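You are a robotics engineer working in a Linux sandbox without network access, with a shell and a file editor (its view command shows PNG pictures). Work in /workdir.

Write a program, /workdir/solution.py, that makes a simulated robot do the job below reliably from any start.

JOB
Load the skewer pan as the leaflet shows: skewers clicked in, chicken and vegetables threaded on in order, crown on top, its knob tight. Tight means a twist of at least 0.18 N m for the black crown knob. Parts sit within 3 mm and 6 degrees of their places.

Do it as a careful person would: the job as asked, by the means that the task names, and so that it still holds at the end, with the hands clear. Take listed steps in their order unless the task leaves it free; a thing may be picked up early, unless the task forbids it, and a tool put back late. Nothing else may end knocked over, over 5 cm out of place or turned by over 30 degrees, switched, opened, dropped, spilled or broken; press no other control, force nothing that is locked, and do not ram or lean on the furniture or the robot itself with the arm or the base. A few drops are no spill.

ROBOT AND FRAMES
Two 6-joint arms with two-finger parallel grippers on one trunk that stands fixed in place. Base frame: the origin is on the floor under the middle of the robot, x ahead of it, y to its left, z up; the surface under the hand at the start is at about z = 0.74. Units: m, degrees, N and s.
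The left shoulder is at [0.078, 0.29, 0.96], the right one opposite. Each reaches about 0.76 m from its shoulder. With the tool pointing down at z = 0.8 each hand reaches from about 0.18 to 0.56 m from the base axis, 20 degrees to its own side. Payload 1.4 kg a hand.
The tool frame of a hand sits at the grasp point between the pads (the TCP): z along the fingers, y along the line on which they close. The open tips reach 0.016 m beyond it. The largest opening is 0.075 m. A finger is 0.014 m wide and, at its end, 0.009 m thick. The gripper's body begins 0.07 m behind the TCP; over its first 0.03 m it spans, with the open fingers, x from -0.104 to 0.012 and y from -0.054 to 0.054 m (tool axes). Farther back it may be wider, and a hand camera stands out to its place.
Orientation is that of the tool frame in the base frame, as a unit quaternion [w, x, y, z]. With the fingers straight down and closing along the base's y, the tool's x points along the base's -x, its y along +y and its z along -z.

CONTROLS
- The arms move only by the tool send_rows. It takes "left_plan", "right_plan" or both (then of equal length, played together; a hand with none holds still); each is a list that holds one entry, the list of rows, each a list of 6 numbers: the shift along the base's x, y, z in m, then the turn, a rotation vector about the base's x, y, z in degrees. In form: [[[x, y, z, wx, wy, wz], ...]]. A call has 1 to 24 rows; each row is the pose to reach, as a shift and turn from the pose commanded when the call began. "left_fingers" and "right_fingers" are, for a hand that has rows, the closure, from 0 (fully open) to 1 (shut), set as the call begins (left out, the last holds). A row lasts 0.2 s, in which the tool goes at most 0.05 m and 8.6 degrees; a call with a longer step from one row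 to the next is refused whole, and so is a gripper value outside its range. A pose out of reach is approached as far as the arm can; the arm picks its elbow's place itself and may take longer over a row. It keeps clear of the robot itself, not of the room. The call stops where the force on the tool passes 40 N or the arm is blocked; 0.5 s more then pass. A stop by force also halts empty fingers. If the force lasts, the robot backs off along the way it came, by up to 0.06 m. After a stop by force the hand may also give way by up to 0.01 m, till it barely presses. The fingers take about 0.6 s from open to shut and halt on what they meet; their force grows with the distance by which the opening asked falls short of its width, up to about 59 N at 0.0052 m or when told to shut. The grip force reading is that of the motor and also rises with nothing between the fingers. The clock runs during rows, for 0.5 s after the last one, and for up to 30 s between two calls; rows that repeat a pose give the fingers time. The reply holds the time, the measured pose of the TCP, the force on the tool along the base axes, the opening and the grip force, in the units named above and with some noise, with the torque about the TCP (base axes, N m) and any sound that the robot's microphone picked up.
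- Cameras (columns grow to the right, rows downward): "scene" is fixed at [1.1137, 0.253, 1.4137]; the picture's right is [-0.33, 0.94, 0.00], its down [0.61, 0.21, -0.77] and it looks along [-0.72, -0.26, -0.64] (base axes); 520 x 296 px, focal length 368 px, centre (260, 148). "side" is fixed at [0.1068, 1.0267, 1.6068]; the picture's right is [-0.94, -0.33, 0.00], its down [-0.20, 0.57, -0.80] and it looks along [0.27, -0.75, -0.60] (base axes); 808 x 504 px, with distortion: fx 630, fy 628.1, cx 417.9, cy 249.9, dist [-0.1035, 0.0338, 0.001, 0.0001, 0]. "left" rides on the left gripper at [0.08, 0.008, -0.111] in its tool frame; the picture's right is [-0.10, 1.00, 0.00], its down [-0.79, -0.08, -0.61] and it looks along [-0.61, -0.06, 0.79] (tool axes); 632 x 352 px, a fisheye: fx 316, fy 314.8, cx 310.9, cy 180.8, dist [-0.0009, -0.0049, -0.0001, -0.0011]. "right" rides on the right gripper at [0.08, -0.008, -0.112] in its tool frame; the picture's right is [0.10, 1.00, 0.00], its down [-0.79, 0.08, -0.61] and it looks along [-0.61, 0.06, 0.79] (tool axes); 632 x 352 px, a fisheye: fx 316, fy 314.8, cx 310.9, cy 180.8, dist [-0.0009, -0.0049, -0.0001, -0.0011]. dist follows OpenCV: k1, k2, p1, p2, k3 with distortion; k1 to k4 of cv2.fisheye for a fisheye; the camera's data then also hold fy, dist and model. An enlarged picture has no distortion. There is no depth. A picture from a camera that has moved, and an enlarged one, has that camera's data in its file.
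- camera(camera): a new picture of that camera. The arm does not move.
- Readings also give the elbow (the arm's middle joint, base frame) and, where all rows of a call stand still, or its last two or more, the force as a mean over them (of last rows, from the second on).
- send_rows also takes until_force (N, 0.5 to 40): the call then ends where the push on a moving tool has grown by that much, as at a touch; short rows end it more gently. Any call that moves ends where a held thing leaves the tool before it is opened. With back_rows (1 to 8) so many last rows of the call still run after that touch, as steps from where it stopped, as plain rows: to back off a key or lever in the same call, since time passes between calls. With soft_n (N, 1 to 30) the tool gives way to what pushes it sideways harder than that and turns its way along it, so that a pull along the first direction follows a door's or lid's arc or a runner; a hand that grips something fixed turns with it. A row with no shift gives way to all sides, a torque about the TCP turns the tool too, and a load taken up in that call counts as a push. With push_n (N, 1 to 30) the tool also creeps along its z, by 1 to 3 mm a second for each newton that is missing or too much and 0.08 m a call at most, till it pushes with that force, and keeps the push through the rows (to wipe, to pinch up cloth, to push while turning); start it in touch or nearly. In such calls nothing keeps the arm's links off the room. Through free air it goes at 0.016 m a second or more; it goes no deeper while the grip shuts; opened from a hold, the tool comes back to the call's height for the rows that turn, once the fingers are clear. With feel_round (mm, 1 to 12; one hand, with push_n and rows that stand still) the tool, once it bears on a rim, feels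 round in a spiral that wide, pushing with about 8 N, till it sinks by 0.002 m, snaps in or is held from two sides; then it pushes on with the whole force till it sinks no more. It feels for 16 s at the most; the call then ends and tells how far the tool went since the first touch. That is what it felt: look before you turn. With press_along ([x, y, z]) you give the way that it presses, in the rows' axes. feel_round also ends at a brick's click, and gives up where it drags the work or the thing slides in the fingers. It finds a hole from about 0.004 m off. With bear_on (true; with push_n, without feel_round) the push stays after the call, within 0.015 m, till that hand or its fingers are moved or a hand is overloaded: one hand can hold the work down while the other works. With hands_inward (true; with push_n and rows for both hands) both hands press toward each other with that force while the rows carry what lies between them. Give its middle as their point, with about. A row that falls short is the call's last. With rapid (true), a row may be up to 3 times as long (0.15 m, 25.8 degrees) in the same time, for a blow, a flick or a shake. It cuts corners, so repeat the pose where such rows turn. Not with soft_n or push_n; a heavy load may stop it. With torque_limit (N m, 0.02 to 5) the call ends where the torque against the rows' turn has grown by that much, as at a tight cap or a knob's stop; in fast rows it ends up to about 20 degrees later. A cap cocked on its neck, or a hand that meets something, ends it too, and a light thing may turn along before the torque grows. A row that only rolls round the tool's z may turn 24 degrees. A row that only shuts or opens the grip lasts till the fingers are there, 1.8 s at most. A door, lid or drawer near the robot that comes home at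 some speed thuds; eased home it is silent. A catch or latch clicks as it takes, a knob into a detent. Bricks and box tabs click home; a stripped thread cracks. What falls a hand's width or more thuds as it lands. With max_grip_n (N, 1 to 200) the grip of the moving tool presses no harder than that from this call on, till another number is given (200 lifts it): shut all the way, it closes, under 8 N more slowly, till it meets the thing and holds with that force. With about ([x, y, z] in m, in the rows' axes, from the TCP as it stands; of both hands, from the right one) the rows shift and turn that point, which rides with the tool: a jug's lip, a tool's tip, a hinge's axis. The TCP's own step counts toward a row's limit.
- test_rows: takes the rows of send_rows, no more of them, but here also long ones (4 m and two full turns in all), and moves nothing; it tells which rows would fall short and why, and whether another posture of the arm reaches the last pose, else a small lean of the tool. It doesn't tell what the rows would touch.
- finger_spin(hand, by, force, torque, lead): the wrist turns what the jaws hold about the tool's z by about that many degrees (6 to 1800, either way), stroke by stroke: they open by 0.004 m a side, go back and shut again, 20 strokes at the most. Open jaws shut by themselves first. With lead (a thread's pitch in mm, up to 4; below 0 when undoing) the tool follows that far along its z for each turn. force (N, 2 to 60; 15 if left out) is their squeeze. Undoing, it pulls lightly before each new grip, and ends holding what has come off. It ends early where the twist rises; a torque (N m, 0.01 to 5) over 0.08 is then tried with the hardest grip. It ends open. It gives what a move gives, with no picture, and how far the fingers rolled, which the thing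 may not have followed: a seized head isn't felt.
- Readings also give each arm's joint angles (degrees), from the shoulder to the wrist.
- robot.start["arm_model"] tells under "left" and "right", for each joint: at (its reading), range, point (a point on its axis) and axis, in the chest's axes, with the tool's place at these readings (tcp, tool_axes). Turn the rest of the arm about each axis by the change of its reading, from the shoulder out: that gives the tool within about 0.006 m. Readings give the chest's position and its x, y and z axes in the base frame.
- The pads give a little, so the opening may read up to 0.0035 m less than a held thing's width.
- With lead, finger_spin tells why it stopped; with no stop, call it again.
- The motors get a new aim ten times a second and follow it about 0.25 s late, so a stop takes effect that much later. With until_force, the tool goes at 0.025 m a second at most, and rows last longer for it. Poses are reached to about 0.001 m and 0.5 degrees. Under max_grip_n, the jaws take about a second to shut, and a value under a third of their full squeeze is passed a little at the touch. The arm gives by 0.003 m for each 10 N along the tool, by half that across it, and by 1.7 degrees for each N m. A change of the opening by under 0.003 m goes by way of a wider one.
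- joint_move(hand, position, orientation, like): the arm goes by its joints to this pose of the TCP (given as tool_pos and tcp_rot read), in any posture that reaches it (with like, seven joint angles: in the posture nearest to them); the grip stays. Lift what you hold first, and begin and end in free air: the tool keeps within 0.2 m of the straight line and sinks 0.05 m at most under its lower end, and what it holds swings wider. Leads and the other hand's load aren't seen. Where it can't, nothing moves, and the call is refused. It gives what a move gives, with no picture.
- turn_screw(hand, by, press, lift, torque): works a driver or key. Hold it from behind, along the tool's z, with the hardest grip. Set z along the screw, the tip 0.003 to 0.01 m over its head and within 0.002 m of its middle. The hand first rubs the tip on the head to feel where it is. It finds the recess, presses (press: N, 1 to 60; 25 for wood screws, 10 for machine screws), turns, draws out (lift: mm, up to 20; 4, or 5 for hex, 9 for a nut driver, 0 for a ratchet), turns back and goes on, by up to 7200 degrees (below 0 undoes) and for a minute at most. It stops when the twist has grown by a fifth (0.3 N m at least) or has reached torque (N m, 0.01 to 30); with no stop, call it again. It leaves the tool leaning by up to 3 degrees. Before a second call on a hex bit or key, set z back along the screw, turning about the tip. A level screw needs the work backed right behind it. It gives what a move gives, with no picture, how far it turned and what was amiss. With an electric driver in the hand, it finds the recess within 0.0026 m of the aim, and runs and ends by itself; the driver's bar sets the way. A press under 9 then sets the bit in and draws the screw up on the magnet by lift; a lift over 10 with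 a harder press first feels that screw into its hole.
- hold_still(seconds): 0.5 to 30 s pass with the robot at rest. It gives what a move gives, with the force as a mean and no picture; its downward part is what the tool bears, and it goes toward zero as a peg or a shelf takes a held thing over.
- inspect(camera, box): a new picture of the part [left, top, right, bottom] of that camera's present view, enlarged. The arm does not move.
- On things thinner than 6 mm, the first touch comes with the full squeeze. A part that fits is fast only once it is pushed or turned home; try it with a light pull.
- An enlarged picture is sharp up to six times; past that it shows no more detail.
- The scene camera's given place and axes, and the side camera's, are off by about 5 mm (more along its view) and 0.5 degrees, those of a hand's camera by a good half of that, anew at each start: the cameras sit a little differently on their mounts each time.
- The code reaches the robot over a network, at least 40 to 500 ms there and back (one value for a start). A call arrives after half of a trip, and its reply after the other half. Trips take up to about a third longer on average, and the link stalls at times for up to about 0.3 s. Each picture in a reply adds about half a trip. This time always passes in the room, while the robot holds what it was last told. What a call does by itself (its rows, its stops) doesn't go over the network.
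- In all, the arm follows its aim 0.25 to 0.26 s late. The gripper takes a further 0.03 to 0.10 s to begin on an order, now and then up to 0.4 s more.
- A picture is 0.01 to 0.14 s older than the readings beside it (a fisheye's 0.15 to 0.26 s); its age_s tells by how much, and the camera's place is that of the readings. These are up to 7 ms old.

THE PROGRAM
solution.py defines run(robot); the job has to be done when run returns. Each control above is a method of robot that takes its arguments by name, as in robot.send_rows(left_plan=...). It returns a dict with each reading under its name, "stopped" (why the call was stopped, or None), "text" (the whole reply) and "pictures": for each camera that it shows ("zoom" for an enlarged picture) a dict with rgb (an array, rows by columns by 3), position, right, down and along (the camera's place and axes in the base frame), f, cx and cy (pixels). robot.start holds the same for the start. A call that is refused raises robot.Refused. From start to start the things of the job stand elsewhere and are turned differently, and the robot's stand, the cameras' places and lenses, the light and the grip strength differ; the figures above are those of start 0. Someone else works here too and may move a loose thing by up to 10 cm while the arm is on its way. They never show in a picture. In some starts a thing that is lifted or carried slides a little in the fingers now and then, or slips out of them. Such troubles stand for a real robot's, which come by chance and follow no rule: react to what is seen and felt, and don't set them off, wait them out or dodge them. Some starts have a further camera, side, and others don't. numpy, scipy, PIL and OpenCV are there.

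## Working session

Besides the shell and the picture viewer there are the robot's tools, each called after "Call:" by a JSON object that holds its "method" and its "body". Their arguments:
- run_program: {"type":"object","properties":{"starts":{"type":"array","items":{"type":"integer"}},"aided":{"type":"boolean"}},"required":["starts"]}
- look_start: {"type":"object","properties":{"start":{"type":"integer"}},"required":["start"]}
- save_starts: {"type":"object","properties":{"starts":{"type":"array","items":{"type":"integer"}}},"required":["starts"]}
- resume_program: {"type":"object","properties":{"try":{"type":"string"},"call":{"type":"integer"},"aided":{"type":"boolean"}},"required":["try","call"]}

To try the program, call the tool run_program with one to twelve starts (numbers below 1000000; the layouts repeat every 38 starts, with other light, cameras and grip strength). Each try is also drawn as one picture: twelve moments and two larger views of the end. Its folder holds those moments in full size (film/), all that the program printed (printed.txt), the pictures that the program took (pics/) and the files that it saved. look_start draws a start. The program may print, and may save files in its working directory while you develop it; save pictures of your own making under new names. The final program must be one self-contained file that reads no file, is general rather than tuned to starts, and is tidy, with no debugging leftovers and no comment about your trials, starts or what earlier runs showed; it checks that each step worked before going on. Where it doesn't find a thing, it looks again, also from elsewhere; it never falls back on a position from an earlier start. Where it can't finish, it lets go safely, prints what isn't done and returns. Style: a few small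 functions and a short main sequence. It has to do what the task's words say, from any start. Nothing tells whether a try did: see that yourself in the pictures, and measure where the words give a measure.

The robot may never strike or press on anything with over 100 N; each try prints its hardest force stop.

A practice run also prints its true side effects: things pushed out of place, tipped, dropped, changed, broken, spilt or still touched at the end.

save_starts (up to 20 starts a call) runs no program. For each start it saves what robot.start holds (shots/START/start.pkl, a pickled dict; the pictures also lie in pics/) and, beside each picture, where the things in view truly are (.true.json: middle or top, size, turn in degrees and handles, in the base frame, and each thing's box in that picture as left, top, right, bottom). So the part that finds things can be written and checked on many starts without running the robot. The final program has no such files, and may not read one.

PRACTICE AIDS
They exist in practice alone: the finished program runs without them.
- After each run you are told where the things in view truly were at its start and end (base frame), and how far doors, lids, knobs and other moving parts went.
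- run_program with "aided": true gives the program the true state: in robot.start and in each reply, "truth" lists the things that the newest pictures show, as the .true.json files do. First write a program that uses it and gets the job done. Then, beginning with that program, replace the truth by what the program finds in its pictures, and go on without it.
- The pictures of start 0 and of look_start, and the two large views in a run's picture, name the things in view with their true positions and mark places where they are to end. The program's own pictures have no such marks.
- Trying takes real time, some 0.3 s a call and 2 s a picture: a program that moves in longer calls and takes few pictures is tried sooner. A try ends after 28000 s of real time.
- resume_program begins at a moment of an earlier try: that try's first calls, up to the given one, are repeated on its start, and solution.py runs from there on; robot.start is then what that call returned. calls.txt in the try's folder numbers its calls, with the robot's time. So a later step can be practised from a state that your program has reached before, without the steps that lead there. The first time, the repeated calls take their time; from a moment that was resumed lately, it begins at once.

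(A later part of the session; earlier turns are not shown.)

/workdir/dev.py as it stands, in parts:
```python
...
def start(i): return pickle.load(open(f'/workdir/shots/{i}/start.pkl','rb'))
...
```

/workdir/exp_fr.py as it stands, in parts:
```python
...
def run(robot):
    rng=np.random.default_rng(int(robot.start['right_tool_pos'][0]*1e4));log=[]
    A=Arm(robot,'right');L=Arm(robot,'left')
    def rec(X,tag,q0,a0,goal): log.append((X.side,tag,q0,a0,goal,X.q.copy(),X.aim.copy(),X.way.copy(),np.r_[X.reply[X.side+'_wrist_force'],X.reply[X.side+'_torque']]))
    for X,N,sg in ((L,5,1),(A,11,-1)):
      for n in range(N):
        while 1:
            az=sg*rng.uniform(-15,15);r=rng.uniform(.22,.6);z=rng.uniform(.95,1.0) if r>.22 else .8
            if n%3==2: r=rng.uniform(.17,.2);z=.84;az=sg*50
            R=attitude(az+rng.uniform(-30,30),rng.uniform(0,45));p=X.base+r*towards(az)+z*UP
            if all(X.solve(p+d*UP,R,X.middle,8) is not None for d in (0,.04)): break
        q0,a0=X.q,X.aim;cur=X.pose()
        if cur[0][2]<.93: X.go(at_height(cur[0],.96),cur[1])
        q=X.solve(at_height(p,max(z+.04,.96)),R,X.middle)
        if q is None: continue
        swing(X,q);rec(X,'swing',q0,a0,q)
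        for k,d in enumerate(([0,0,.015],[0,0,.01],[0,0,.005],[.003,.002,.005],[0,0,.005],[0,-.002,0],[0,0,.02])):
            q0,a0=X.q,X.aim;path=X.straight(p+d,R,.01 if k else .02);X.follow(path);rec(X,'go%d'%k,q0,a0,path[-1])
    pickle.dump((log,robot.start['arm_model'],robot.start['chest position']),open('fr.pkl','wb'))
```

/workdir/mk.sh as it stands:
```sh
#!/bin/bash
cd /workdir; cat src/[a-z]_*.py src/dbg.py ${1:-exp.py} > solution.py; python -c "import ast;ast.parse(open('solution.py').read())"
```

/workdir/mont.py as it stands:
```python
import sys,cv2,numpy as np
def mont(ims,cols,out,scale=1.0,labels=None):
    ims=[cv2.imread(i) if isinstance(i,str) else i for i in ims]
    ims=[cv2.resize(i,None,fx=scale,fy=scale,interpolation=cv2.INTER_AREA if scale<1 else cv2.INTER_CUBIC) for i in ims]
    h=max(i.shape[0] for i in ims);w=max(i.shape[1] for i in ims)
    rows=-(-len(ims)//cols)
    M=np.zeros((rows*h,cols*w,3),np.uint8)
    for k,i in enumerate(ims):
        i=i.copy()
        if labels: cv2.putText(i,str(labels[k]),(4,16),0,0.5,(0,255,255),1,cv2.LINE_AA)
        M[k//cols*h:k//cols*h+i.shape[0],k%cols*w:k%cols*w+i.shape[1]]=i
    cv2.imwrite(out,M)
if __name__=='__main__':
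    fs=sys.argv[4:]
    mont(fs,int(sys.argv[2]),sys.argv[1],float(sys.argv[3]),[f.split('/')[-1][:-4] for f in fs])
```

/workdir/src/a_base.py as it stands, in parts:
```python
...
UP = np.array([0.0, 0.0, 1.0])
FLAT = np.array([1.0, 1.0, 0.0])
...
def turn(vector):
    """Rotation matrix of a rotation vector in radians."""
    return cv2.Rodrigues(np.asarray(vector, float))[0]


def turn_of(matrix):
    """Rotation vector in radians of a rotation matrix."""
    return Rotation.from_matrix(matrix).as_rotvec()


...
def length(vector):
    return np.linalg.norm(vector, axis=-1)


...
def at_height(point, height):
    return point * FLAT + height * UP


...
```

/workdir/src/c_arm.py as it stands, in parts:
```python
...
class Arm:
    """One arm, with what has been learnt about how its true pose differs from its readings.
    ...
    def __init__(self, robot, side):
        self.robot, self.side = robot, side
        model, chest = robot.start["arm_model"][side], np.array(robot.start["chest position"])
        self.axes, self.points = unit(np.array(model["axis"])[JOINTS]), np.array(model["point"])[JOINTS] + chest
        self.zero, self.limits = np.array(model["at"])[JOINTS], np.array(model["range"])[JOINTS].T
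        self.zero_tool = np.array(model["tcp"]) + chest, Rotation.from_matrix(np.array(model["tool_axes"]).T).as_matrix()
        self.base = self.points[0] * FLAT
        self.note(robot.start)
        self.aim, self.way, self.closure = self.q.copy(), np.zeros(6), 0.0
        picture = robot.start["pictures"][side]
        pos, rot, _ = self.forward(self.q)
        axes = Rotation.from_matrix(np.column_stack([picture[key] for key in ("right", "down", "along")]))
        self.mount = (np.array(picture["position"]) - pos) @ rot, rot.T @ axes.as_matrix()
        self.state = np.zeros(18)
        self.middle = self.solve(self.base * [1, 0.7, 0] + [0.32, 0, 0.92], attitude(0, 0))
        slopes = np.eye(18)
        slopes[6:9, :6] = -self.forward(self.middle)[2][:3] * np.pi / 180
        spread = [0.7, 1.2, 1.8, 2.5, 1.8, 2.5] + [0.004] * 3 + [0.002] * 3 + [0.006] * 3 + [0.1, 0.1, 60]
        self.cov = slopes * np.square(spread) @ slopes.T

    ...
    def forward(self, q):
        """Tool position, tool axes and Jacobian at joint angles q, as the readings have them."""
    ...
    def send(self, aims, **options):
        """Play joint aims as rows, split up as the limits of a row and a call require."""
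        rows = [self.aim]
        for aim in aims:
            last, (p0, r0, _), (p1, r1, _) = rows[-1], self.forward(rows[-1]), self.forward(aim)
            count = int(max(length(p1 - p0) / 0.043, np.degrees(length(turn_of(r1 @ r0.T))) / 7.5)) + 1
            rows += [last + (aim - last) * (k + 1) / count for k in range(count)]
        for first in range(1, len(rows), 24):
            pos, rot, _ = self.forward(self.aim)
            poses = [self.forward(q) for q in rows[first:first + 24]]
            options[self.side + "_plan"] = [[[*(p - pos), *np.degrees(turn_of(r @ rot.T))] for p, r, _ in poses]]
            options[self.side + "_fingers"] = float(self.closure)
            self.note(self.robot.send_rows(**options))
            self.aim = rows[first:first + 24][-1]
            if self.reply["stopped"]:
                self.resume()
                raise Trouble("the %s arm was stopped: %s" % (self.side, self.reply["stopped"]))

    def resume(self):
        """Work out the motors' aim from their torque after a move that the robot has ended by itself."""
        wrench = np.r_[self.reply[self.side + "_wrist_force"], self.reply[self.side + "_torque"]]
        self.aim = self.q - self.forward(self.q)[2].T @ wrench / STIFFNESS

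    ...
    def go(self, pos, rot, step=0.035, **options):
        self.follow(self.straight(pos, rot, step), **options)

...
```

Call:
{"method": "run_program", "body": {"starts": [0,5,21], "aided": true}}

```text
start 0: the program crashed; ended at 291 s after 134 calls; force stops 0; side effects: none; picture: runs/014_start0/film.png
truly, at the start (base frame, m): skewer pan middle [0.551, -0.165, 0.821], turned -97.0 degrees; squash round middle [0.5, 0.166, 0.761], turned -84.0 degrees; chicken chunk middle [0.444, 0.419, 0.751], turned -33.0 degrees; courgette round middle [0.292, 0.334, 0.757], turned 111.0 degrees; carrot round middle [0.559, 0.088, 0.751], turned -105.0 degrees; courgette round middle [0.441, 0.076, 0.761], turned 95.0 degrees; chicken chunk middle [0.634, 0.079, 0.751], turned 67.0 degrees; courgette round middle [0.299, 0.163, 0.758], turned 1.0 degrees; squash round middle [0.385, 0.182, 0.761], turned -118.0 degrees; carrot round middle [0.511, 0.236, 0.761], turned -61.0 degrees; chicken chunk middle [0.479, 0.359, 0.761], turned -90.0 degrees; carrot round middle [0.28, 0.022, 0.751], turned 40.0 degrees; squash round middle [0.355, 0.007, 0.751], turned -80.0 degrees; three-armed crown middle [0.347, -0.294, 0.749], turned -76.0 degrees; steel skewer middle [0.325, -0.064, 0.823], turned -72.0 degrees; steel skewer middle [0.339, -0.107, 0.823], turned -72.0 degrees
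truly, at the end (base frame, m): skewer pan middle [0.551, -0.165, 0.821], turned -97.0 degrees; squash round middle [0.5, 0.166, 0.761], turned -84.0 degrees; chicken chunk middle [0.444, 0.419, 0.751], turned -33.0 degrees; courgette round middle [0.292, 0.334, 0.757], turned 111.0 degrees; carrot round middle [0.559, 0.088, 0.751], turned -105.0 degrees; courgette round middle [0.441, 0.076, 0.761], turned 95.0 degrees; chicken chunk middle [0.634, 0.079, 0.751], turned 67.0 degrees; courgette round middle [0.299, 0.163, 0.758], turned 1.0 degrees; squash round middle [0.385, 0.182, 0.761], turned -118.0 degrees; carrot round middle [0.511, 0.236, 0.761], turned -61.0 degrees; chicken chunk middle [0.479, 0.359, 0.761], turned -90.0 degrees; carrot round middle [0.28, 0.022, 0.751], turned 40.0 degrees; squash round middle [0.355, 0.007, 0.751], turned -80.0 degrees; three-armed crown middle [0.347, -0.294, 0.749], turned -76.0 degrees; steel skewer middle [0.325, -0.064, 0.823], turned -72.0 degrees; steel skewer middle [0.339, -0.107, 0.823], turned -72.0 degrees
Traceback (most recent call last):
  File "solution.py", line 494, in run
    q0,a0=X.q,X.aim;path=X.straight(p+d,R,.01 if k else .02);X.follow(path);rec(X,'go%d'%k,q0,a0,path[-1])
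                                                             ~~~~~~~~^^^^^^
  File "solution.py", line 311, in follow
    self.send(aims + aims[-1:], **options)
    ~~~~~~~~~^^^^^^^^^^^^^^^^^^^^^^^^^^^^^
  File "solution.py", line 291, in send
    self.note(self.robot.send_rows(**options))
              ~~~~~~~~~~~~~~~~~~~~^^^^^^^^^^^
Refused: row 1 steps farther than a row can; nothing moved

start 5: the program crashed; ended at 189 s after 102 calls; force stops 0; side effects: none; picture: runs/014_start5/film.png
truly, at the start (base frame, m): skewer pan middle [0.559, -0.137, 0.821], turned -89.0 degrees; squash round middle [0.395, 0.093, 0.761], turned -63.0 degrees; chicken chunk middle [0.464, 0.118, 0.761], turned 90.0 degrees; courgette round middle [0.438, 0.216, 0.761], turned -170.0 degrees; carrot round middle [0.553, 0.229, 0.761], turned -67.0 degrees; courgette round middle [0.519, 0.419, 0.751], turned -103.0 degrees; chicken chunk middle [0.287, 0.265, 0.751], turned 11.0 degrees; courgette round middle [0.29, 0.347, 0.751], turned -79.0 degrees; squash round middle [0.433, 0.347, 0.761], turned 117.0 degrees; carrot round middle [0.274, 0.074, 0.751], turned 82.0 degrees; chicken chunk middle [0.445, 0.421, 0.751], turned 26.0 degrees; carrot round middle [0.551, 0.322, 0.761], turned -172.0 degrees; squash round middle [0.606, 0.058, 0.751], turned 2.0 degrees; three-armed crown middle [0.343, -0.302, 0.749], turned -83.0 degrees; steel skewer middle [0.347, -0.043, 0.823], turned -91.0 degrees; steel skewer middle [0.347, -0.088, 0.823], turned -91.0 degrees
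truly, at the end (base frame, m): skewer pan middle [0.559, -0.137, 0.821], turned -89.0 degrees; squash round middle [0.395, 0.093, 0.761], turned -63.0 degrees; chicken chunk middle [0.464, 0.118, 0.761], turned 90.0 degrees; courgette round middle [0.438, 0.216, 0.761], turned -170.0 degrees; carrot round middle [0.553, 0.229, 0.761], turned -67.0 degrees; courgette round middle [0.519, 0.419, 0.751], turned -103.0 degrees; chicken chunk middle [0.287, 0.265, 0.751], turned 11.0 degrees; courgette round middle [0.29, 0.347, 0.751], turned -79.0 degrees; squash round middle [0.433, 0.347, 0.761], turned 117.0 degrees; carrot round middle [0.274, 0.074, 0.751], turned 82.0 degrees; chicken chunk middle [0.445, 0.421, 0.751], turned 26.0 degrees; carrot round middle [0.551, 0.322, 0.761], turned -172.0 degrees; squash round middle [0.606, 0.058, 0.751], turned 2.0 degrees; three-armed crown middle [0.343, -0.302, 0.749], turned -83.0 degrees; steel skewer middle [0.347, -0.043, 0.823], turned -91.0 degrees; steel skewer middle [0.347, -0.088, 0.823], turned -91.0 degrees
Traceback (most recent call last):
  File "solution.py", line 494, in run
    q0,a0=X.q,X.aim;path=X.straight(p+d,R,.01 if k else .02);X.follow(path);rec(X,'go%d'%k,q0,a0,path[-1])
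                                                             ~~~~~~~~^^^^^^
  File "solution.py", line 311, in follow
    self.send(aims + aims[-1:], **options)
    ~~~~~~~~~^^^^^^^^^^^^^^^^^^^^^^^^^^^^^
  File "solution.py", line 291, in send
    self.note(self.robot.send_rows(**options))
              ~~~~~~~~~~~~~~~~~~~~^^^^^^^^^^^
Refused: row 1 steps farther than a row can; nothing moved

start 21: the program crashed; ended at 213 s after 132 calls; force stops 0; side effects: none; picture: runs/014_start21/film.png
truly, at the start (base frame, m): skewer pan middle [0.645, -0.19, 0.821], turned -88.0 degrees; squash round middle [0.735, 0.054, 0.751], turned 11.0 degrees; chicken chunk middle [0.377, 0.285, 0.751], turned -67.0 degrees; courgette round middle [0.727, 0.329, 0.751], turned 177.0 degrees; carrot round middle [0.372, 0.017, 0.751], turned -33.0 degrees; courgette round middle [0.558, 0.227, 0.761], turned 19.0 degrees; chicken chunk middle [0.373, 0.18, 0.751], turned 166.0 degrees; courgette round middle [0.441, -0.043, 0.751], turned -114.0 degrees; squash round middle [0.563, 0.301, 0.761], turned 26.0 degrees; carrot round middle [0.56, 0.064, 0.761], turned 45.0 degrees; chicken chunk middle [0.433, 0.354, 0.751], turned -31.0 degrees; carrot round middle [0.549, 0.125, 0.761], turned 171.0 degrees; squash round middle [0.704, 0.133, 0.751], turned 50.0 degrees; three-armed crown middle [0.445, -0.355, 0.749], turned 159.0 degrees; steel skewer middle [0.466, -0.108, 0.823], turned -86.0 degrees; steel skewer middle [0.469, -0.153, 0.823], turned -86.0 degrees
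truly, at the end (base frame, m): skewer pan middle [0.645, -0.19, 0.821], turned -88.0 degrees; squash round middle [0.735, 0.054, 0.751], turned 11.0 degrees; chicken chunk middle [0.377, 0.285, 0.751], turned -67.0 degrees; courgette round middle [0.727, 0.329, 0.751], turned 177.0 degrees; carrot round middle [0.372, 0.017, 0.751], turned -33.0 degrees; courgette round middle [0.558, 0.227, 0.761], turned 19.0 degrees; chicken chunk middle [0.373, 0.18, 0.751], turned 166.0 degrees; courgette round middle [0.441, -0.043, 0.751], turned -114.0 degrees; squash round middle [0.563, 0.301, 0.761], turned 26.0 degrees; carrot round middle [0.56, 0.064, 0.761], turned 45.0 degrees; chicken chunk middle [0.433, 0.354, 0.751], turned -31.0 degrees; carrot round middle [0.549, 0.125, 0.761], turned 171.0 degrees; squash round middle [0.704, 0.133, 0.751], turned 50.0 degrees; three-armed crown middle [0.445, -0.355, 0.749], turned 159.0 degrees; steel skewer middle [0.466, -0.108, 0.823], turned -86.0 degrees; steel skewer middle [0.469, -0.153, 0.823], turned -86.0 degrees
Traceback (most recent call last):
  File "solution.py", line 494, in run
    q0,a0=X.q,X.aim;path=X.straight(p+d,R,.01 if k else .02);X.follow(path);rec(X,'go%d'%k,q0,a0,path[-1])
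                         ~~~~~~~~~~^^^^^^^^^^^^^^^^^^^^^^^^^
  File "solution.py", line 322, in straight
    raise Trouble("the %s arm does not reach %s" % (self.side, np.round(pos, 2)))
<run_path>.Trouble: the right arm does not reach [ 0.3 -0.3  1.0]
```

```bash
cd /workdir; stat -c '%y %n' runs/014*/fr.pkl runs/014*/solution.py
```

```text
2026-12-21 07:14:05.054558746 +0000 runs/014_start0/solution.py
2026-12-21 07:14:04.608420721 +0000 runs/014_start21/solution.py
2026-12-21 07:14:04.196568336 +0000 runs/014_start5/solution.pystat: cannot statx 'runs/014*/fr.pkl': No such file or directory
```

```bash
cd /workdir && tail -n 12 runs/014_start5/calls.txt | tr '\n' ';'; python - <<'EOF'
import re
s=open('src/c_arm.py').read()
old=s[s.index("        rows = [self.aim]\n"):s.index("        for first in range(1, len(rows), 24):")]
new='''        rows, aims = [self.aim], list(aims)
        while aims:
            (p0, r0, _), (p1, r1, _) = self.forward(rows[-1]), self.forward(aims[0])
            if length(p1 - p0) > 0.049 or np.degrees(length(turn_of(r1 @ r0.T))) > 8.4:
                aims.insert(0, (rows[-1] + aims[0]) / 2)
            else:
                rows.append(aims.pop(0))
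'''
open('src/c_arm.py','w').write(s.replace(old,new))
s=open('exp_fr.py').read()
s=s.replace("def rec(X,tag,q0,a0,goal): log.append(","def rec(X,tag,q0,a0,goal):\n      if np.abs(X.q-goal).max()>3: print(tag,X.q,goal,X.reply['text'][:150]);X.resume()\n      pickle.dump((log,robot.start['arm_model'],robot.start['chest position']),open('fr.pkl','wb'));log.append(")
s=s.replace("r=rng.uniform(.17,.2);z=.84;az=sg*50","r=rng.uniform(.3,.55);z=.83;az=sg*(-22 if sg>0 else -3);low=1").replace("az=sg*rng.uniform(-15,15);r=rng.uniform(.22,.6);z=rng.uniform(.95,1.0) if r>.22 else .8","az=sg*rng.uniform(-15,15);r=rng.uniform(.25,.6);z=rng.uniform(.95,1.0)")
s=s.replace("if n%3==2: r=rng.uniform(.3,.55);z=.83;az=sg*(-22 if sg>0 else -3);low=1","if X is L and n%3: r=rng.uniform(.25,.62);z=.82;az=rng.uniform(-10,10)")
s=s.replace("((L,5,1),(A,11,-1))","((L,10,1),(A,3,-1))").replace("if cur[0][2]<.93: X.go(at_height(cur[0],.96),cur[1])","if cur[0][2]<.93: X.go(cur[0]+UP*.02,cur[1])").replace("max(z+.04,.96)","z+.04")
open('exp_fr.py','w').write(s)
EOF
./mk.sh exp_fr.py; cat exp_fr.py | sed -n 8,30p
```

```text
90 171.2 s send_rows;91 173.2 s send_rows;92 177.4 s send_rows;93 178.5 s send_rows;94 179.7 s send_rows;95 180.9 s send_rows;96 182.3 s send_rows;97 183.5 s send_rows;98 184.7 s send_rows;99 185.9 s send_rows;100 187.3 s send_rows;101 188.5 s send_rows;      if np.abs(X.q-goal).max()>3: print(tag,X.q,goal,X.reply['text'][:150]);X.resume()
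      pickle.dump((log,robot.start['arm_model'],robot.start['chest position']),open('fr.pkl','wb'));log.append((X.side,tag,q0,a0,goal,X.q.copy(),X.aim.copy(),X.way.copy(),np.r_[X.reply[X.side+'_wrist_force'],X.reply[X.side+'_torque']]))
    for X,N,sg in ((L,10,1),(A,3,-1)):
      for n in range(N):
        while 1:
            az=sg*rng.uniform(-15,15);r=rng.uniform(.25,.6);z=rng.uniform(.95,1.0)
            if X is L and n%3: r=rng.uniform(.25,.62);z=.82;az=rng.uniform(-10,10)
            R=attitude(az+rng.uniform(-30,30),rng.uniform(0,45));p=X.base+r*towards(az)+z*UP
            if all(X.solve(p+d*UP,R,X.middle,8) is not None for d in (0,.04)): break
        q0,a0=X.q,X.aim;cur=X.pose()
        if cur[0][2]<.93: X.go(cur[0]+UP*.02,cur[1])
        q=X.solve(at_height(p,z+.04),R,X.middle)
        if q is None: continue
        swing(X,q);rec(X,'swing',q0,a0,q)
        for k,d in enumerate(([0,0,.015],[0,0,.01],[0,0,.005],[.003,.002,.005],[0,0,.005],[0,-.002,0],[0,0,.02])):
            q0,a0=X.q,X.aim;path=X.straight(p+d,R,.01 if k else .02);X.follow(path);rec(X,'go%d'%k,q0,a0,path[-1])
    pickle.dump((log,robot.start['arm_model'],robot.start['chest position']),open('fr.pkl','wb'))
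```

View /workdir/runs/014_start5/film.png

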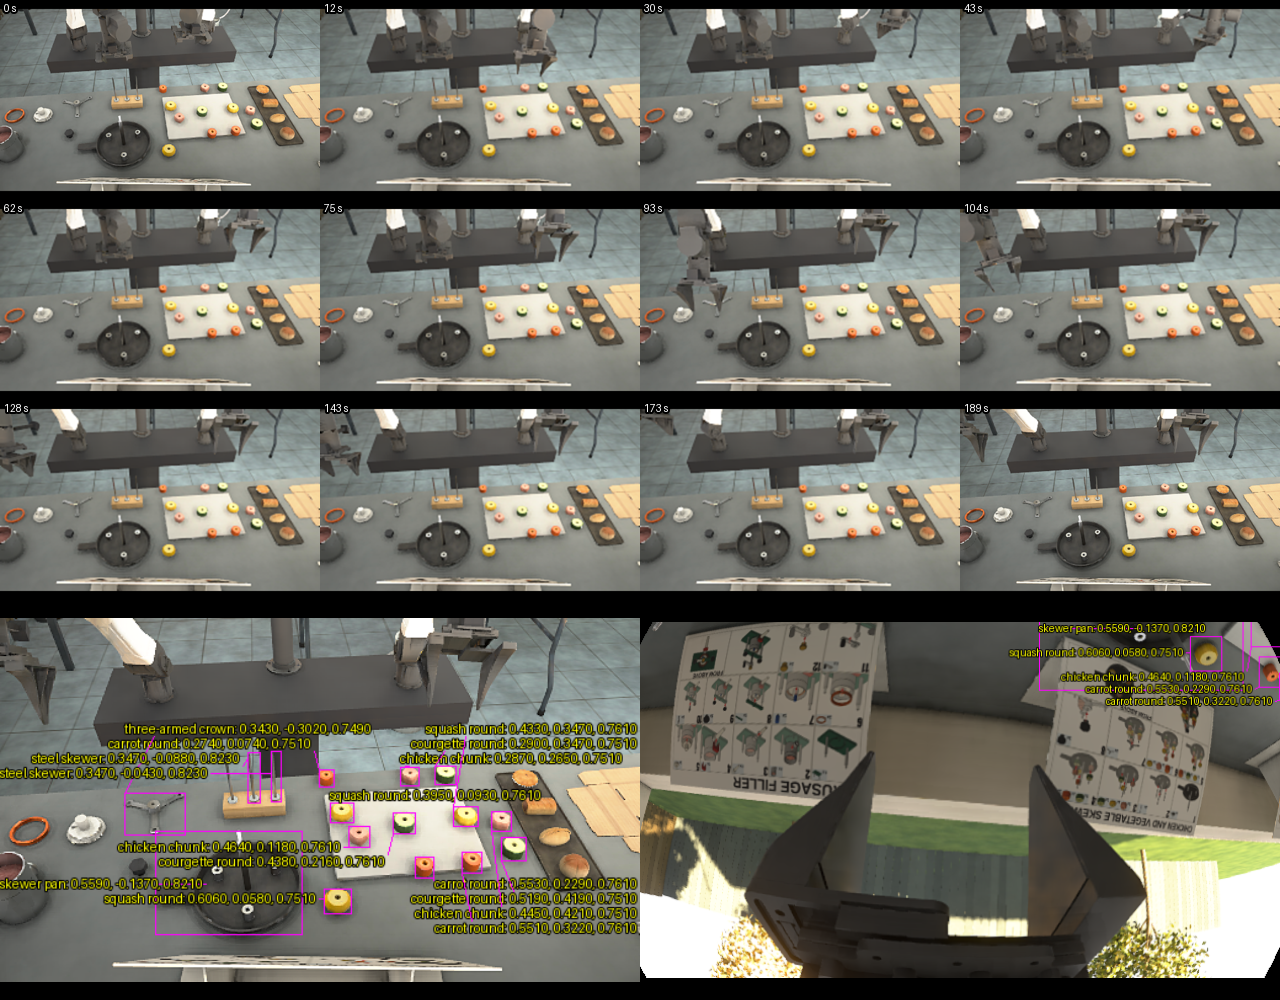

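```bash
cd /workdir && python - <<'EOF'
s=open('src/c_arm.py').read()
s=s.replace("        self.base = self.points[0] * FLAT\n","        self.limits[0, 2] = 28\n        self.base = self.points[0] * FLAT\n")
open('src/c_arm.py','w').write(s)
EOF
./mk.sh exp_fr.py
```

```text
(no output)
```

Call:
{"method": "run_program", "body": {"starts": [0,5], "aided": true}}

```text
start 0: the program ran to its end; ended at 165 s after 110 calls; force stops 0; side effects: none; picture: runs/015_start0/film.png
truly, at the start (base frame, m): skewer pan middle [0.551, -0.165, 0.821], turned -97.0 degrees; squash round middle [0.5, 0.166, 0.761], turned -84.0 degrees; chicken chunk middle [0.444, 0.419, 0.751], turned -33.0 degrees; courgette round middle [0.292, 0.334, 0.757], turned 111.0 degrees; carrot round middle [0.559, 0.088, 0.751], turned -105.0 degrees; courgette round middle [0.441, 0.076, 0.761], turned 95.0 degrees; chicken chunk middle [0.634, 0.079, 0.751], turned 67.0 degrees; courgette round middle [0.299, 0.163, 0.758], turned 1.0 degrees; squash round middle [0.385, 0.182, 0.761], turned -118.0 degrees; carrot round middle [0.511, 0.236, 0.761], turned -61.0 degrees; chicken chunk middle [0.479, 0.359, 0.761], turned -90.0 degrees; carrot round middle [0.28, 0.022, 0.751], turned 40.0 degrees; squash round middle [0.355, 0.007, 0.751], turned -80.0 degrees; three-armed crown middle [0.347, -0.294, 0.749], turned -76.0 degrees; steel skewer middle [0.325, -0.064, 0.823], turned -72.0 degrees; steel skewer middle [0.339, -0.107, 0.823], turned -72.0 degrees
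truly, at the end (base frame, m): skewer pan middle [0.551, -0.165, 0.821], turned -97.0 degrees; squash round middle [0.5, 0.166, 0.761], turned -84.0 degrees; chicken chunk middle [0.444, 0.419, 0.751], turned -33.0 degrees; courgette round middle [0.292, 0.334, 0.757], turned 111.0 degrees; carrot round middle [0.559, 0.088, 0.751], turned -105.0 degrees; courgette round middle [0.441, 0.076, 0.761], turned 95.0 degrees; chicken chunk middle [0.634, 0.079, 0.751], turned 67.0 degrees; courgette round middle [0.299, 0.163, 0.758], turned 1.0 degrees; squash round middle [0.385, 0.182, 0.761], turned -118.0 degrees; carrot round middle [0.511, 0.236, 0.761], turned -61.0 degrees; chicken chunk middle [0.479, 0.359, 0.761], turned -90.0 degrees; carrot round middle [0.28, 0.022, 0.751], turned 40.0 degrees; squash round middle [0.355, 0.007, 0.751], turned -80.0 degrees; three-armed crown middle [0.347, -0.294, 0.749], turned -76.0 degrees; steel skewer middle [0.325, -0.064, 0.823], turned -72.0 degrees; steel skewer middle [0.339, -0.107, 0.823], turned -72.0 degrees

start 5: the program ran to its end; ended at 176 s after 110 calls; force stops 0; side effects: none; picture: runs/015_start5/film.png
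truly, at the start (base frame, m): skewer pan middle [0.559, -0.137, 0.821], turned -89.0 degrees; squash round middle [0.395, 0.093, 0.761], turned -63.0 degrees; chicken chunk middle [0.464, 0.118, 0.761], turned 90.0 degrees; courgette round middle [0.438, 0.216, 0.761], turned -170.0 degrees; carrot round middle [0.553, 0.229, 0.761], turned -67.0 degrees; courgette round middle [0.519, 0.419, 0.751], turned -103.0 degrees; chicken chunk middle [0.287, 0.265, 0.751], turned 11.0 degrees; courgette round middle [0.29, 0.347, 0.751], turned -79.0 degrees; squash round middle [0.433, 0.347, 0.761], turned 117.0 degrees; carrot round middle [0.274, 0.074, 0.751], turned 82.0 degrees; chicken chunk middle [0.445, 0.421, 0.751], turned 26.0 degrees; carrot round middle [0.551, 0.322, 0.761], turned -172.0 degrees; squash round middle [0.606, 0.058, 0.751], turned 2.0 degrees; three-armed crown middle [0.343, -0.302, 0.749], turned -83.0 degrees; steel skewer middle [0.347, -0.043, 0.823], turned -91.0 degrees; steel skewer middle [0.347, -0.088, 0.823], turned -91.0 degrees
truly, at the end (base frame, m): skewer pan middle [0.559, -0.137, 0.821], turned -89.0 degrees; squash round middle [0.395, 0.093, 0.761], turned -63.0 degrees; chicken chunk middle [0.464, 0.118, 0.761], turned 90.0 degrees; courgette round middle [0.438, 0.216, 0.761], turned -170.0 degrees; carrot round middle [0.553, 0.229, 0.761], turned -67.0 degrees; courgette round middle [0.519, 0.419, 0.751], turned -103.0 degrees; chicken chunk middle [0.287, 0.265, 0.751], turned 11.0 degrees; courgette round middle [0.29, 0.347, 0.751], turned -79.0 degrees; squash round middle [0.433, 0.347, 0.761], turned 117.0 degrees; carrot round middle [0.274, 0.074, 0.751], turned 82.0 degrees; chicken chunk middle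 [0.445, 0.421, 0.751], turned 26.0 degrees; carrot round middle [0.551, 0.322, 0.761], turned -172.0 degrees; squash round middle [0.606, 0.058, 0.751], turned 2.0 degrees; three-armed crown middle [0.343, -0.302, 0.749], turned -83.0 degrees; steel skewer middle [0.347, -0.043, 0.823], turned -91.0 degrees; steel skewer middle [0.347, -0.088, 0.823], turned -91.0 degrees
```

```bash
cd /workdir && cat > dev.py <<'EOF'
import pickle,json,glob,sys,os,types
for f in sorted(glob.glob('/workdir/src/[a-z]_*.py'))+['/workdir/src/dbg.py']: exec(compile(open(f).read(),f,'exec'))
from mont import mont
OUT='/workdir/pics/'
np.set_printoptions(suppress=True,linewidth=200,precision=2,floatmode='fixed')
def truth(i):
    T={}
    for f in glob.glob(f'/workdir/shots/{i}/pics/*.true.json'):
        for t in json.load(open(f))['things']: T[(t['name'],tuple(t['centre']))]=t
    return list(T.values())
def start(i): return pickle.load(open(f'/workdir/shots/{i}/start.pkl','rb'))
def load(f):
    f=f.replace('.png','').replace('.json','')
    d=json.load(open(f+'.json'));d={k:np.array(v) if isinstance(v,list) else v for k,v in d.items()}
    d['rgb']=cv2.imread(f+'.png')[:,:,::-1].copy();return d
_M=pickle.load(open('/workdir/runs/012_start30/cal.pkl','rb'))[4:6]
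def mkarm(side,i=0):
    st=start(i);st['arm_model'],st['chest position']=_M
    return Arm(types.SimpleNamespace(start=st),side)
EOF
cat > k4.py <<'EOF'
from dev import *
def grav(A,q):
    rot,shift=np.eye(3),np.zeros(3);P=[];Ax=[]
    for axis,point,angle in zip(A.axes,A.points,np.radians(q-A.zero)):
        P.append(rot@point+shift);Ax.append(rot@axis);step=turn(axis*angle);shift,rot=shift+rot@(point-step@point),rot@step
    p,R,J=A.forward(q);tool=p+R@[-.035,0,-.11]
    m=[(1,(P[1]+P[2])/2,1.5),(2,(P[2]+P[3])/2,1.0),(3,P[3],.4),(5,tool,1.0)]
    return np.array([sum(9.81*w*np.cross(Ax[k],c-P[k])[2] for j,c,w in m if j>=k) for k in range(6)])
if __name__=='__main__':
  for f in sorted(glob.glob('runs/015*/fr.pkl')):
    log=pickle.load(open(f,'rb'))[0]
    for side in ('left','right'):
        A=mkarm(side);D=[l for l in log if l[0]==side]
        T=np.array([A.forward(l[5])[2].T@l[8] for l in D]);lag=np.array([l[6]-l[5] for l in D]);G=np.array([grav(A,l[5]) for l in D]);way=np.array([l[7] for l in D])
        print(f,side,len(D))
        for k in range(6):
            c=np.polyfit(lag[:,k],-T[:,k],1);r=np.std(np.polyval(c,lag[:,k])+T[:,k])/abs(c[0])
            ok=np.array([abs(l[5][k]-l[2][k])>.2 and np.sign(l[5][k]-l[2][k])==l[7][k] and l[1]!='swing' for l in D])
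            X=np.c_[way[:,k],way[:,k]*abs(G[:,k]),1+0*G[:,k],G[:,k]][ok];y=lag[ok,k]
            if k in(0,5): X=X[:,[0,2]]
            b=np.linalg.lstsq(X,y,rcond=None)[0]
            print(' j',k,'K %.1f'%np.degrees(c[0]),'off %.2f res %.2f'%(c[1]/c[0],r),'| G %.1f..%.1f'%(G[:,k].min(),G[:,k].max()),b,'res %.2f'%np.std(X@b-y),ok.sum())
EOF
python k4.py; cat runs/015*/printed.txt | head
```

```text
runs/015_start0/fr.pkl left 80
 j 0 K 57.5 off -0.01 res 0.29 | G 0.0..0.0 [0.38 0.00] res 0.15 49
 j 1 K 13.8 off 1.17 res 4.60 | G -10.7..-2.5 [ 0.47  0.13 -0.07  0.02] res 0.17 58
 j 2 K 102.4 off -0.02 res 0.54 | G -5.2..-3.8 [0.09 0.19 1.28 0.30] res 0.32 66
 j 3 K -21.3 off 0.31 res 3.26 | G -0.8..-0.2 [ 1.23  0.28 -0.22 -0.16] res 0.25 63
 j 4 K 1.9 off -0.30 res 7.01 | G -0.1..0.0 [ 0.95 -0.29  0.03  0.58] res 0.18 66
 j 5 K 7.7 off -0.14 res 0.76 | G -0.0..0.0 [0.76 0.01] res 0.17 62
runs/015_start0/fr.pkl right 24
 j 0 K 41.9 off 0.10 res 0.31 | G 0.0..0.0 [ 0.53 -0.11] res 0.09 9
 j 1 K -15.2 off -0.56 res 3.23 | G -9.3..-6.2 [ 0.57  0.11 -0.35 -0.03] res 0.16 18
 j 2 K 112.7 off 0.47 res 0.70 | G -5.2..-4.7 [ 2.34 -0.29  1.53  0.35] res 0.26 21
 j 3 K -40.0 off -0.59 res 2.28 | G -0.5..0.0 [1.17 0.10 0.02 0.19] res 0.24 19
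 j 4 K 1.4 off -5.77 res 7.87 | G -0.0..0.0 [ 1.10 -1.05  0.02 -0.82] res 0.12 16
 j 5 K 7.5 off 0.36 res 0.52 | G -0.0..0.0 [ 0.85 -0.03] res 0.17 18
runs/015_start5/fr.pkl left 80
 j 0 K 47.9 off -0.01 res 0.38 | G 0.0..0.0 [0.39 0.00] res 0.11 53
 j 1 K 7.5 off 2.50 res 11.18 | G -12.6..-3.6 [ 0.55  0.11 -0.16  0.00] res 0.20 59
 j 2 K 107.6 off 0.09 res 0.49 | G -5.5..-3.9 [0.52 0.14 0.44 0.16] res 0.27 65
 j 3 K -46.6 off 0.17 res 1.74 | G -0.8..-0.2 [1.02 0.29 0.19 0.14] res 0.26 68
 j 4 K 0.2 off -5.74 res 67.81 | G -0.0..0.1 [ 0.93  0.05  0.09 -0.40] res 0.16 65
 j 5 K 5.7 off -0.02 res 1.08 | G -0.0..0.0 [0.85 0.00] res 0.14 50
runs/015_start5/fr.pkl right 24
 j 0 K 24.4 off 0.10 res 0.72 | G 0.0..0.0 [ 0.39 -0.00] res 0.11 17
 j 1 K -21.4 off 0.44 res 2.54 | G -7.5..-2.2 [ 0.48  0.14 -0.28 -0.02] res 0.15 14
 j 2 K 118.8 off 0.27 res 0.42 | G -5.5..-4.8 [ 1.64 -0.09 -4.43 -0.79] res 0.17 17
 j 3 K -45.5 off -0.34 res 2.05 | G -0.8..-0.2 [1.16 0.04 0.31 0.52] res 0.13 21
 j 4 K 2.8 off -0.94 res 3.98 | G -0.1..0.0 [ 1.20 -0.06 -0.00 -0.54] res 0.17 15
 j 5 K 7.4 off 0.22 res 0.58 | G -0.0..0.0 [ 0.93 -0.04] res 0.11 14
```

```bash
cd /workdir && cat > k5.py <<'EOF'
from k4 import *
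for f in sorted(glob.glob('runs/015*/fr.pkl')):
    log=pickle.load(open(f,'rb'))[0]
    A=mkarm('left');D=[l for l in log if l[0]=='left']
    W=np.array([l[8] for l in D]);B=np.array([np.linalg.inv(A.forward(l[5])[2]).T*np.radians(l[6]-l[5]) for l in D])
    for sl in (slice(0,3),slice(3,6)):
        X=B[:,sl].reshape(-1,6);y=-W[:,sl].ravel();b=np.linalg.lstsq(X,y,rcond=None)[0];print(b,np.std(X@b-y),np.std(y))
    if 'start5' in f:
      for l in D[:40]:
        print(l[1],'dq',(l[5]-l[2])[:5].round(1),'want',(l[4]-l[2])[:5].round(1),'lag',(l[6]-l[5])[:5].round(1))
EOF
python k5.py | sed 's/\.\([0-9]\)0/.\1/g'
```

```text
[46.87 42.28 35.24  7.29  3.21  7.09] 1.576557132137813 4.05967683760484
[-5.15 -0.07 -0.14  3.45  4.72  5.02] 0.04293415675425857 0.11179889559184185
[43.78 38.04 31.97 10.76  5.26  6.93] 1.4106967416473417 4.77586943051492
[-7.68  0.09 -0.46  3.43  4.84  5.57] 0.0404242833511812 0.150674303985567
swing dq [-14.5  13.6 -21.2 -18.1   1.2] want [-14.1  13.6 -21.5 -17.7   0.5] lag [-0.2  1.4 -1.6 -1.1  0.8]
go0 dq [ 0.8 -1.4  7.5 -6.5 -0.9] want [ 0.4 -1.0  6.9 -5.8 -0.7] lag [ 0.3 -1.4  0.5 -0.7 -1.1]
go1 dq [-0.7  0.2  1.7 -1.3 -0.5] want [-0.4  0.2  0.7 -0.5  0.2] lag [-0.3  1.4  0.1 -0.6 -0.6]
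go2 dq [ 0.5  0.1  0.7 -1.0  1.1] want [ 0.3 -0.1  0.3 -0.4  0.7] lag [ 0.5  1.3  0.6 -0.8  1.1]
go3 dq [-0.7  0.3 -0.6  0.8 -0.8] want [-0.5  0.4 -1.2  0.9 -0.6] lag [-0.5  1.5 -1.9  1.4 -1.1]
go4 dq [ 0.8 -0.3  0.1  0.6  0.9] want [ 0.5 -0.5  0.2 -0.2  0.4] lag [ 0.4 -1.9  1.2  0.8  1.0]
go5 dq [ 0.3 -0.2  1.0 -2.0 -1.0] want [ 0.0 -0.1  1.2 -1.9 -0.4] lag [ 0.4 -1.7  1.2 -1.3 -0.7]
go6 dq [-0.8  0.7 -5.0  5.2  1.0] want [-0.6  0.4 -4.9  4.8  0.5] lag [-0.4  1.1 -1.2  0.9  1.0]
swing dq [-16.6   8.0  21.3 -23.2   8.9] want [-16.2   8.0  20.7 -22.7   8.4] lag [-0.3  1.4  0.5 -0.9  0.9]
go0 dq [ 0.8  2.3  2.3 -4.5 -0.8] want [ 0.4  2.2  2.2 -4.5 -0.5] lag [ 0.3  1.3  0.9 -1.4 -1.1]
go1 dq [-0.8  0.5  0.4 -1.2  0.6] want [-0.4  0.4  0.4 -0.9  0.3] lag [-0.3  1.3  1.0 -1.1  1.1]
go2 dq [ 0.7  0.5  0.7 -1.1 -0.8] want [ 0.4  0.4  0.4 -0.7 -0.3] lag [ 0.4  1.3  0.8 -1.0 -0.9]
go3 dq [-0.8  0.6 -1.2  1.0  1.0] want [-0.5  0.5 -1.2  0.7  0.4] lag [-0.4  1.3 -1.3  1.1  0.8]
go4 dq [ 0.7 -0.3  0.9 -0.9 -1.2] want [ 0.5 -0.7  0.9 -0.6 -0.5] lag [ 0.5 -2.1  1.1 -1.1 -0.7]
go5 dq [ 0.3 -0.2  0.6 -1.2  1.1] want [ 0.1  0.1  0.5 -0.6  0.7] lag [ 0.4 -1.9  0.9 -0.8  1.1]
go6 dq [-0.8 -1.8 -2.0  4.4 -1.0] want [-0.5 -1.7 -2.0  4.4 -0.4] lag [-0.4 -1.6 -1.3  1.3 -0.8]
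swing dq [  4.6  29.6 -51.1   1.8   6.1] want [  4.3  30.2 -51.4   2.4   5.6] lag [ 0.4  1.9 -1.6 -0.8  0.9]
go0 dq [ 0.1  1.7  3.4 -4.2 -0.8] want [-0.3  1.6  3.5 -4.2 -0.5] lag [ 0.3  1.3  1.1 -1.4 -1.0]
go1 dq [-0.6 -0.1  1.0 -1.4  0.8] want [-0.4  0.1  0.7 -0.9  0.3] lag [-0.4  1.6  0.8 -0.9  0.9]
go2 dq [ 0.0  0.1  0.6 -1.0 -0.9] want [ 0.2  0.6  0.3 -0.4 -0.5] lag [-0.4  1.8  0.7 -0.8 -0.9]
go3 dq [-0.2  0.8 -1.4  1.2 -0.2] want [ 0.0  1.5 -2.4  1.6  0.2] lag [-0.4  2.1 -2.3  1.7 -0.7]
go4 dq [ 0.9 -0.2  0.9 -0.6  1.3] want [ 0.4 -0.4  1.1 -0.6  0.6] lag [ 0.2 -1.9  1.2 -1.4  0.7]
go5 dq [ 0.0  0.1  0.7 -0.9 -1.1] want [-0.2  0.2  0.7 -0.8 -0.6] lag [ 0.2  1.5  1.0 -1.3 -0.8]
go6 dq [-0.8 -0.4 -2.4  3.4  1.0] want [-0.5 -1.1 -2.4  3.6  0.4] lag [-0.3 -2.4 -1.3  1.5  0.8]
swing dq [ -1.9 -58.0  37.1  35.6  -1.3] want [ -1.4 -57.3  37.4  35.2  -0.8] lag [-0.2 -1.0  1.4  0.9 -0.7]
go0 dq [ 0.4 -0.5  7.1 -6.5  0.8] want [ 0.5 -0.1  7.0 -6.2  0.5] lag [ 0.7 -1.4  0.9 -1.1  1.2]
go1 dq [ 0.2  0.7  1.2 -1.4 -0.8] want [ 0.1  0.3  1.1 -0.9 -0.3] lag [ 0.5  0.9  1.0 -0.9 -0.8]
go2 dq [ 0.0 -0.8  1.2 -1.1  0.7] want [-0.1 -0.5  1.1 -0.6  0.5] lag [ 0.5 -1.4  1.0 -0.9  1.3]
go3 dq [-0.8  1.3 -0.5  0.3 -0.8] want [-0.5  0.9 -0.8  0.5 -0.3] lag [-0.4  1.0 -1.6  1.5 -0.8]
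go4 dq [ 0.8 -1.2  0.4  0.5  1.0] want [ 0.7 -1.0  0.5  0.2  0.6] lag [ 0.5 -1.5  1.1  1.0  1.1]
go5 dq [ 0.4 -0.2  1.5 -1.8  0.2] want [ 0.2  0.1  1.2 -1.4 -0.2] lag [ 0.5 -1.3  0.8 -1.0  0.9]
go6 dq [-0.8  0.8 -4.8  4.7 -1.1] want [-0.5  0.7 -5.2  4.9 -0.6] lag [-0.4  1.3 -1.7  1.6 -0.8]
swing dq [ -3.4  -8.4  45.6 -43.2 -19.7] want [ -3.0  -8.0  45.9 -43.8 -19.2] lag [-0.3 -1.4  1.4 -2.0 -0.8]
go0 dq [ 0.6  5.1  3.5 -7.7  1.0] want [ 0.4  4.3  3.6 -7.7  0.5] lag [ 0.4  0.5  1.1 -1.4  0.9]
go1 dq [ 0.0  0.7  0.5 -1.2 -1.0] want [-0.2  0.0  0.6 -1.5 -0.5] lag [ 0.4  0.7  1.2 -1.7 -0.8]
go2 dq [ 0.1  0.6  0.7 -1.8  0.7] want [-0.2  0.2  0.7 -1.7  0.5] lag [ 0.3  1.0  1.0 -1.3  1.2]
go3 dq [-1.2  0.7 -0.9 -0.1 -1.2] want [-0.7  0.3 -0.7  0.1 -0.4] lag [-0.2  1.0 -1.1 -1.2 -0.5]
go4 dq [ 0.9 -1.5  0.5  0.0  1.4] want [ 0.9 -1.0  0.9  0.2  1.0] lag [ 0.6 -1.3  1.4 -1.2  1.0]
go5 dq [ 0.6  1.8  1.2 -1.4  0.1] want [ 0.4  1.4  1.0 -1.4 -0.2] lag [ 0.5  0.9  0.8 -1.4  0.9]
go6 dq [-1.0 -4.4 -2.8  6.4 -1.1] want [-0.6 -4.0 -2.5  5.9 -0.5] lag [-0.3 -1.3 -1.0  0.8 -0.7]
```

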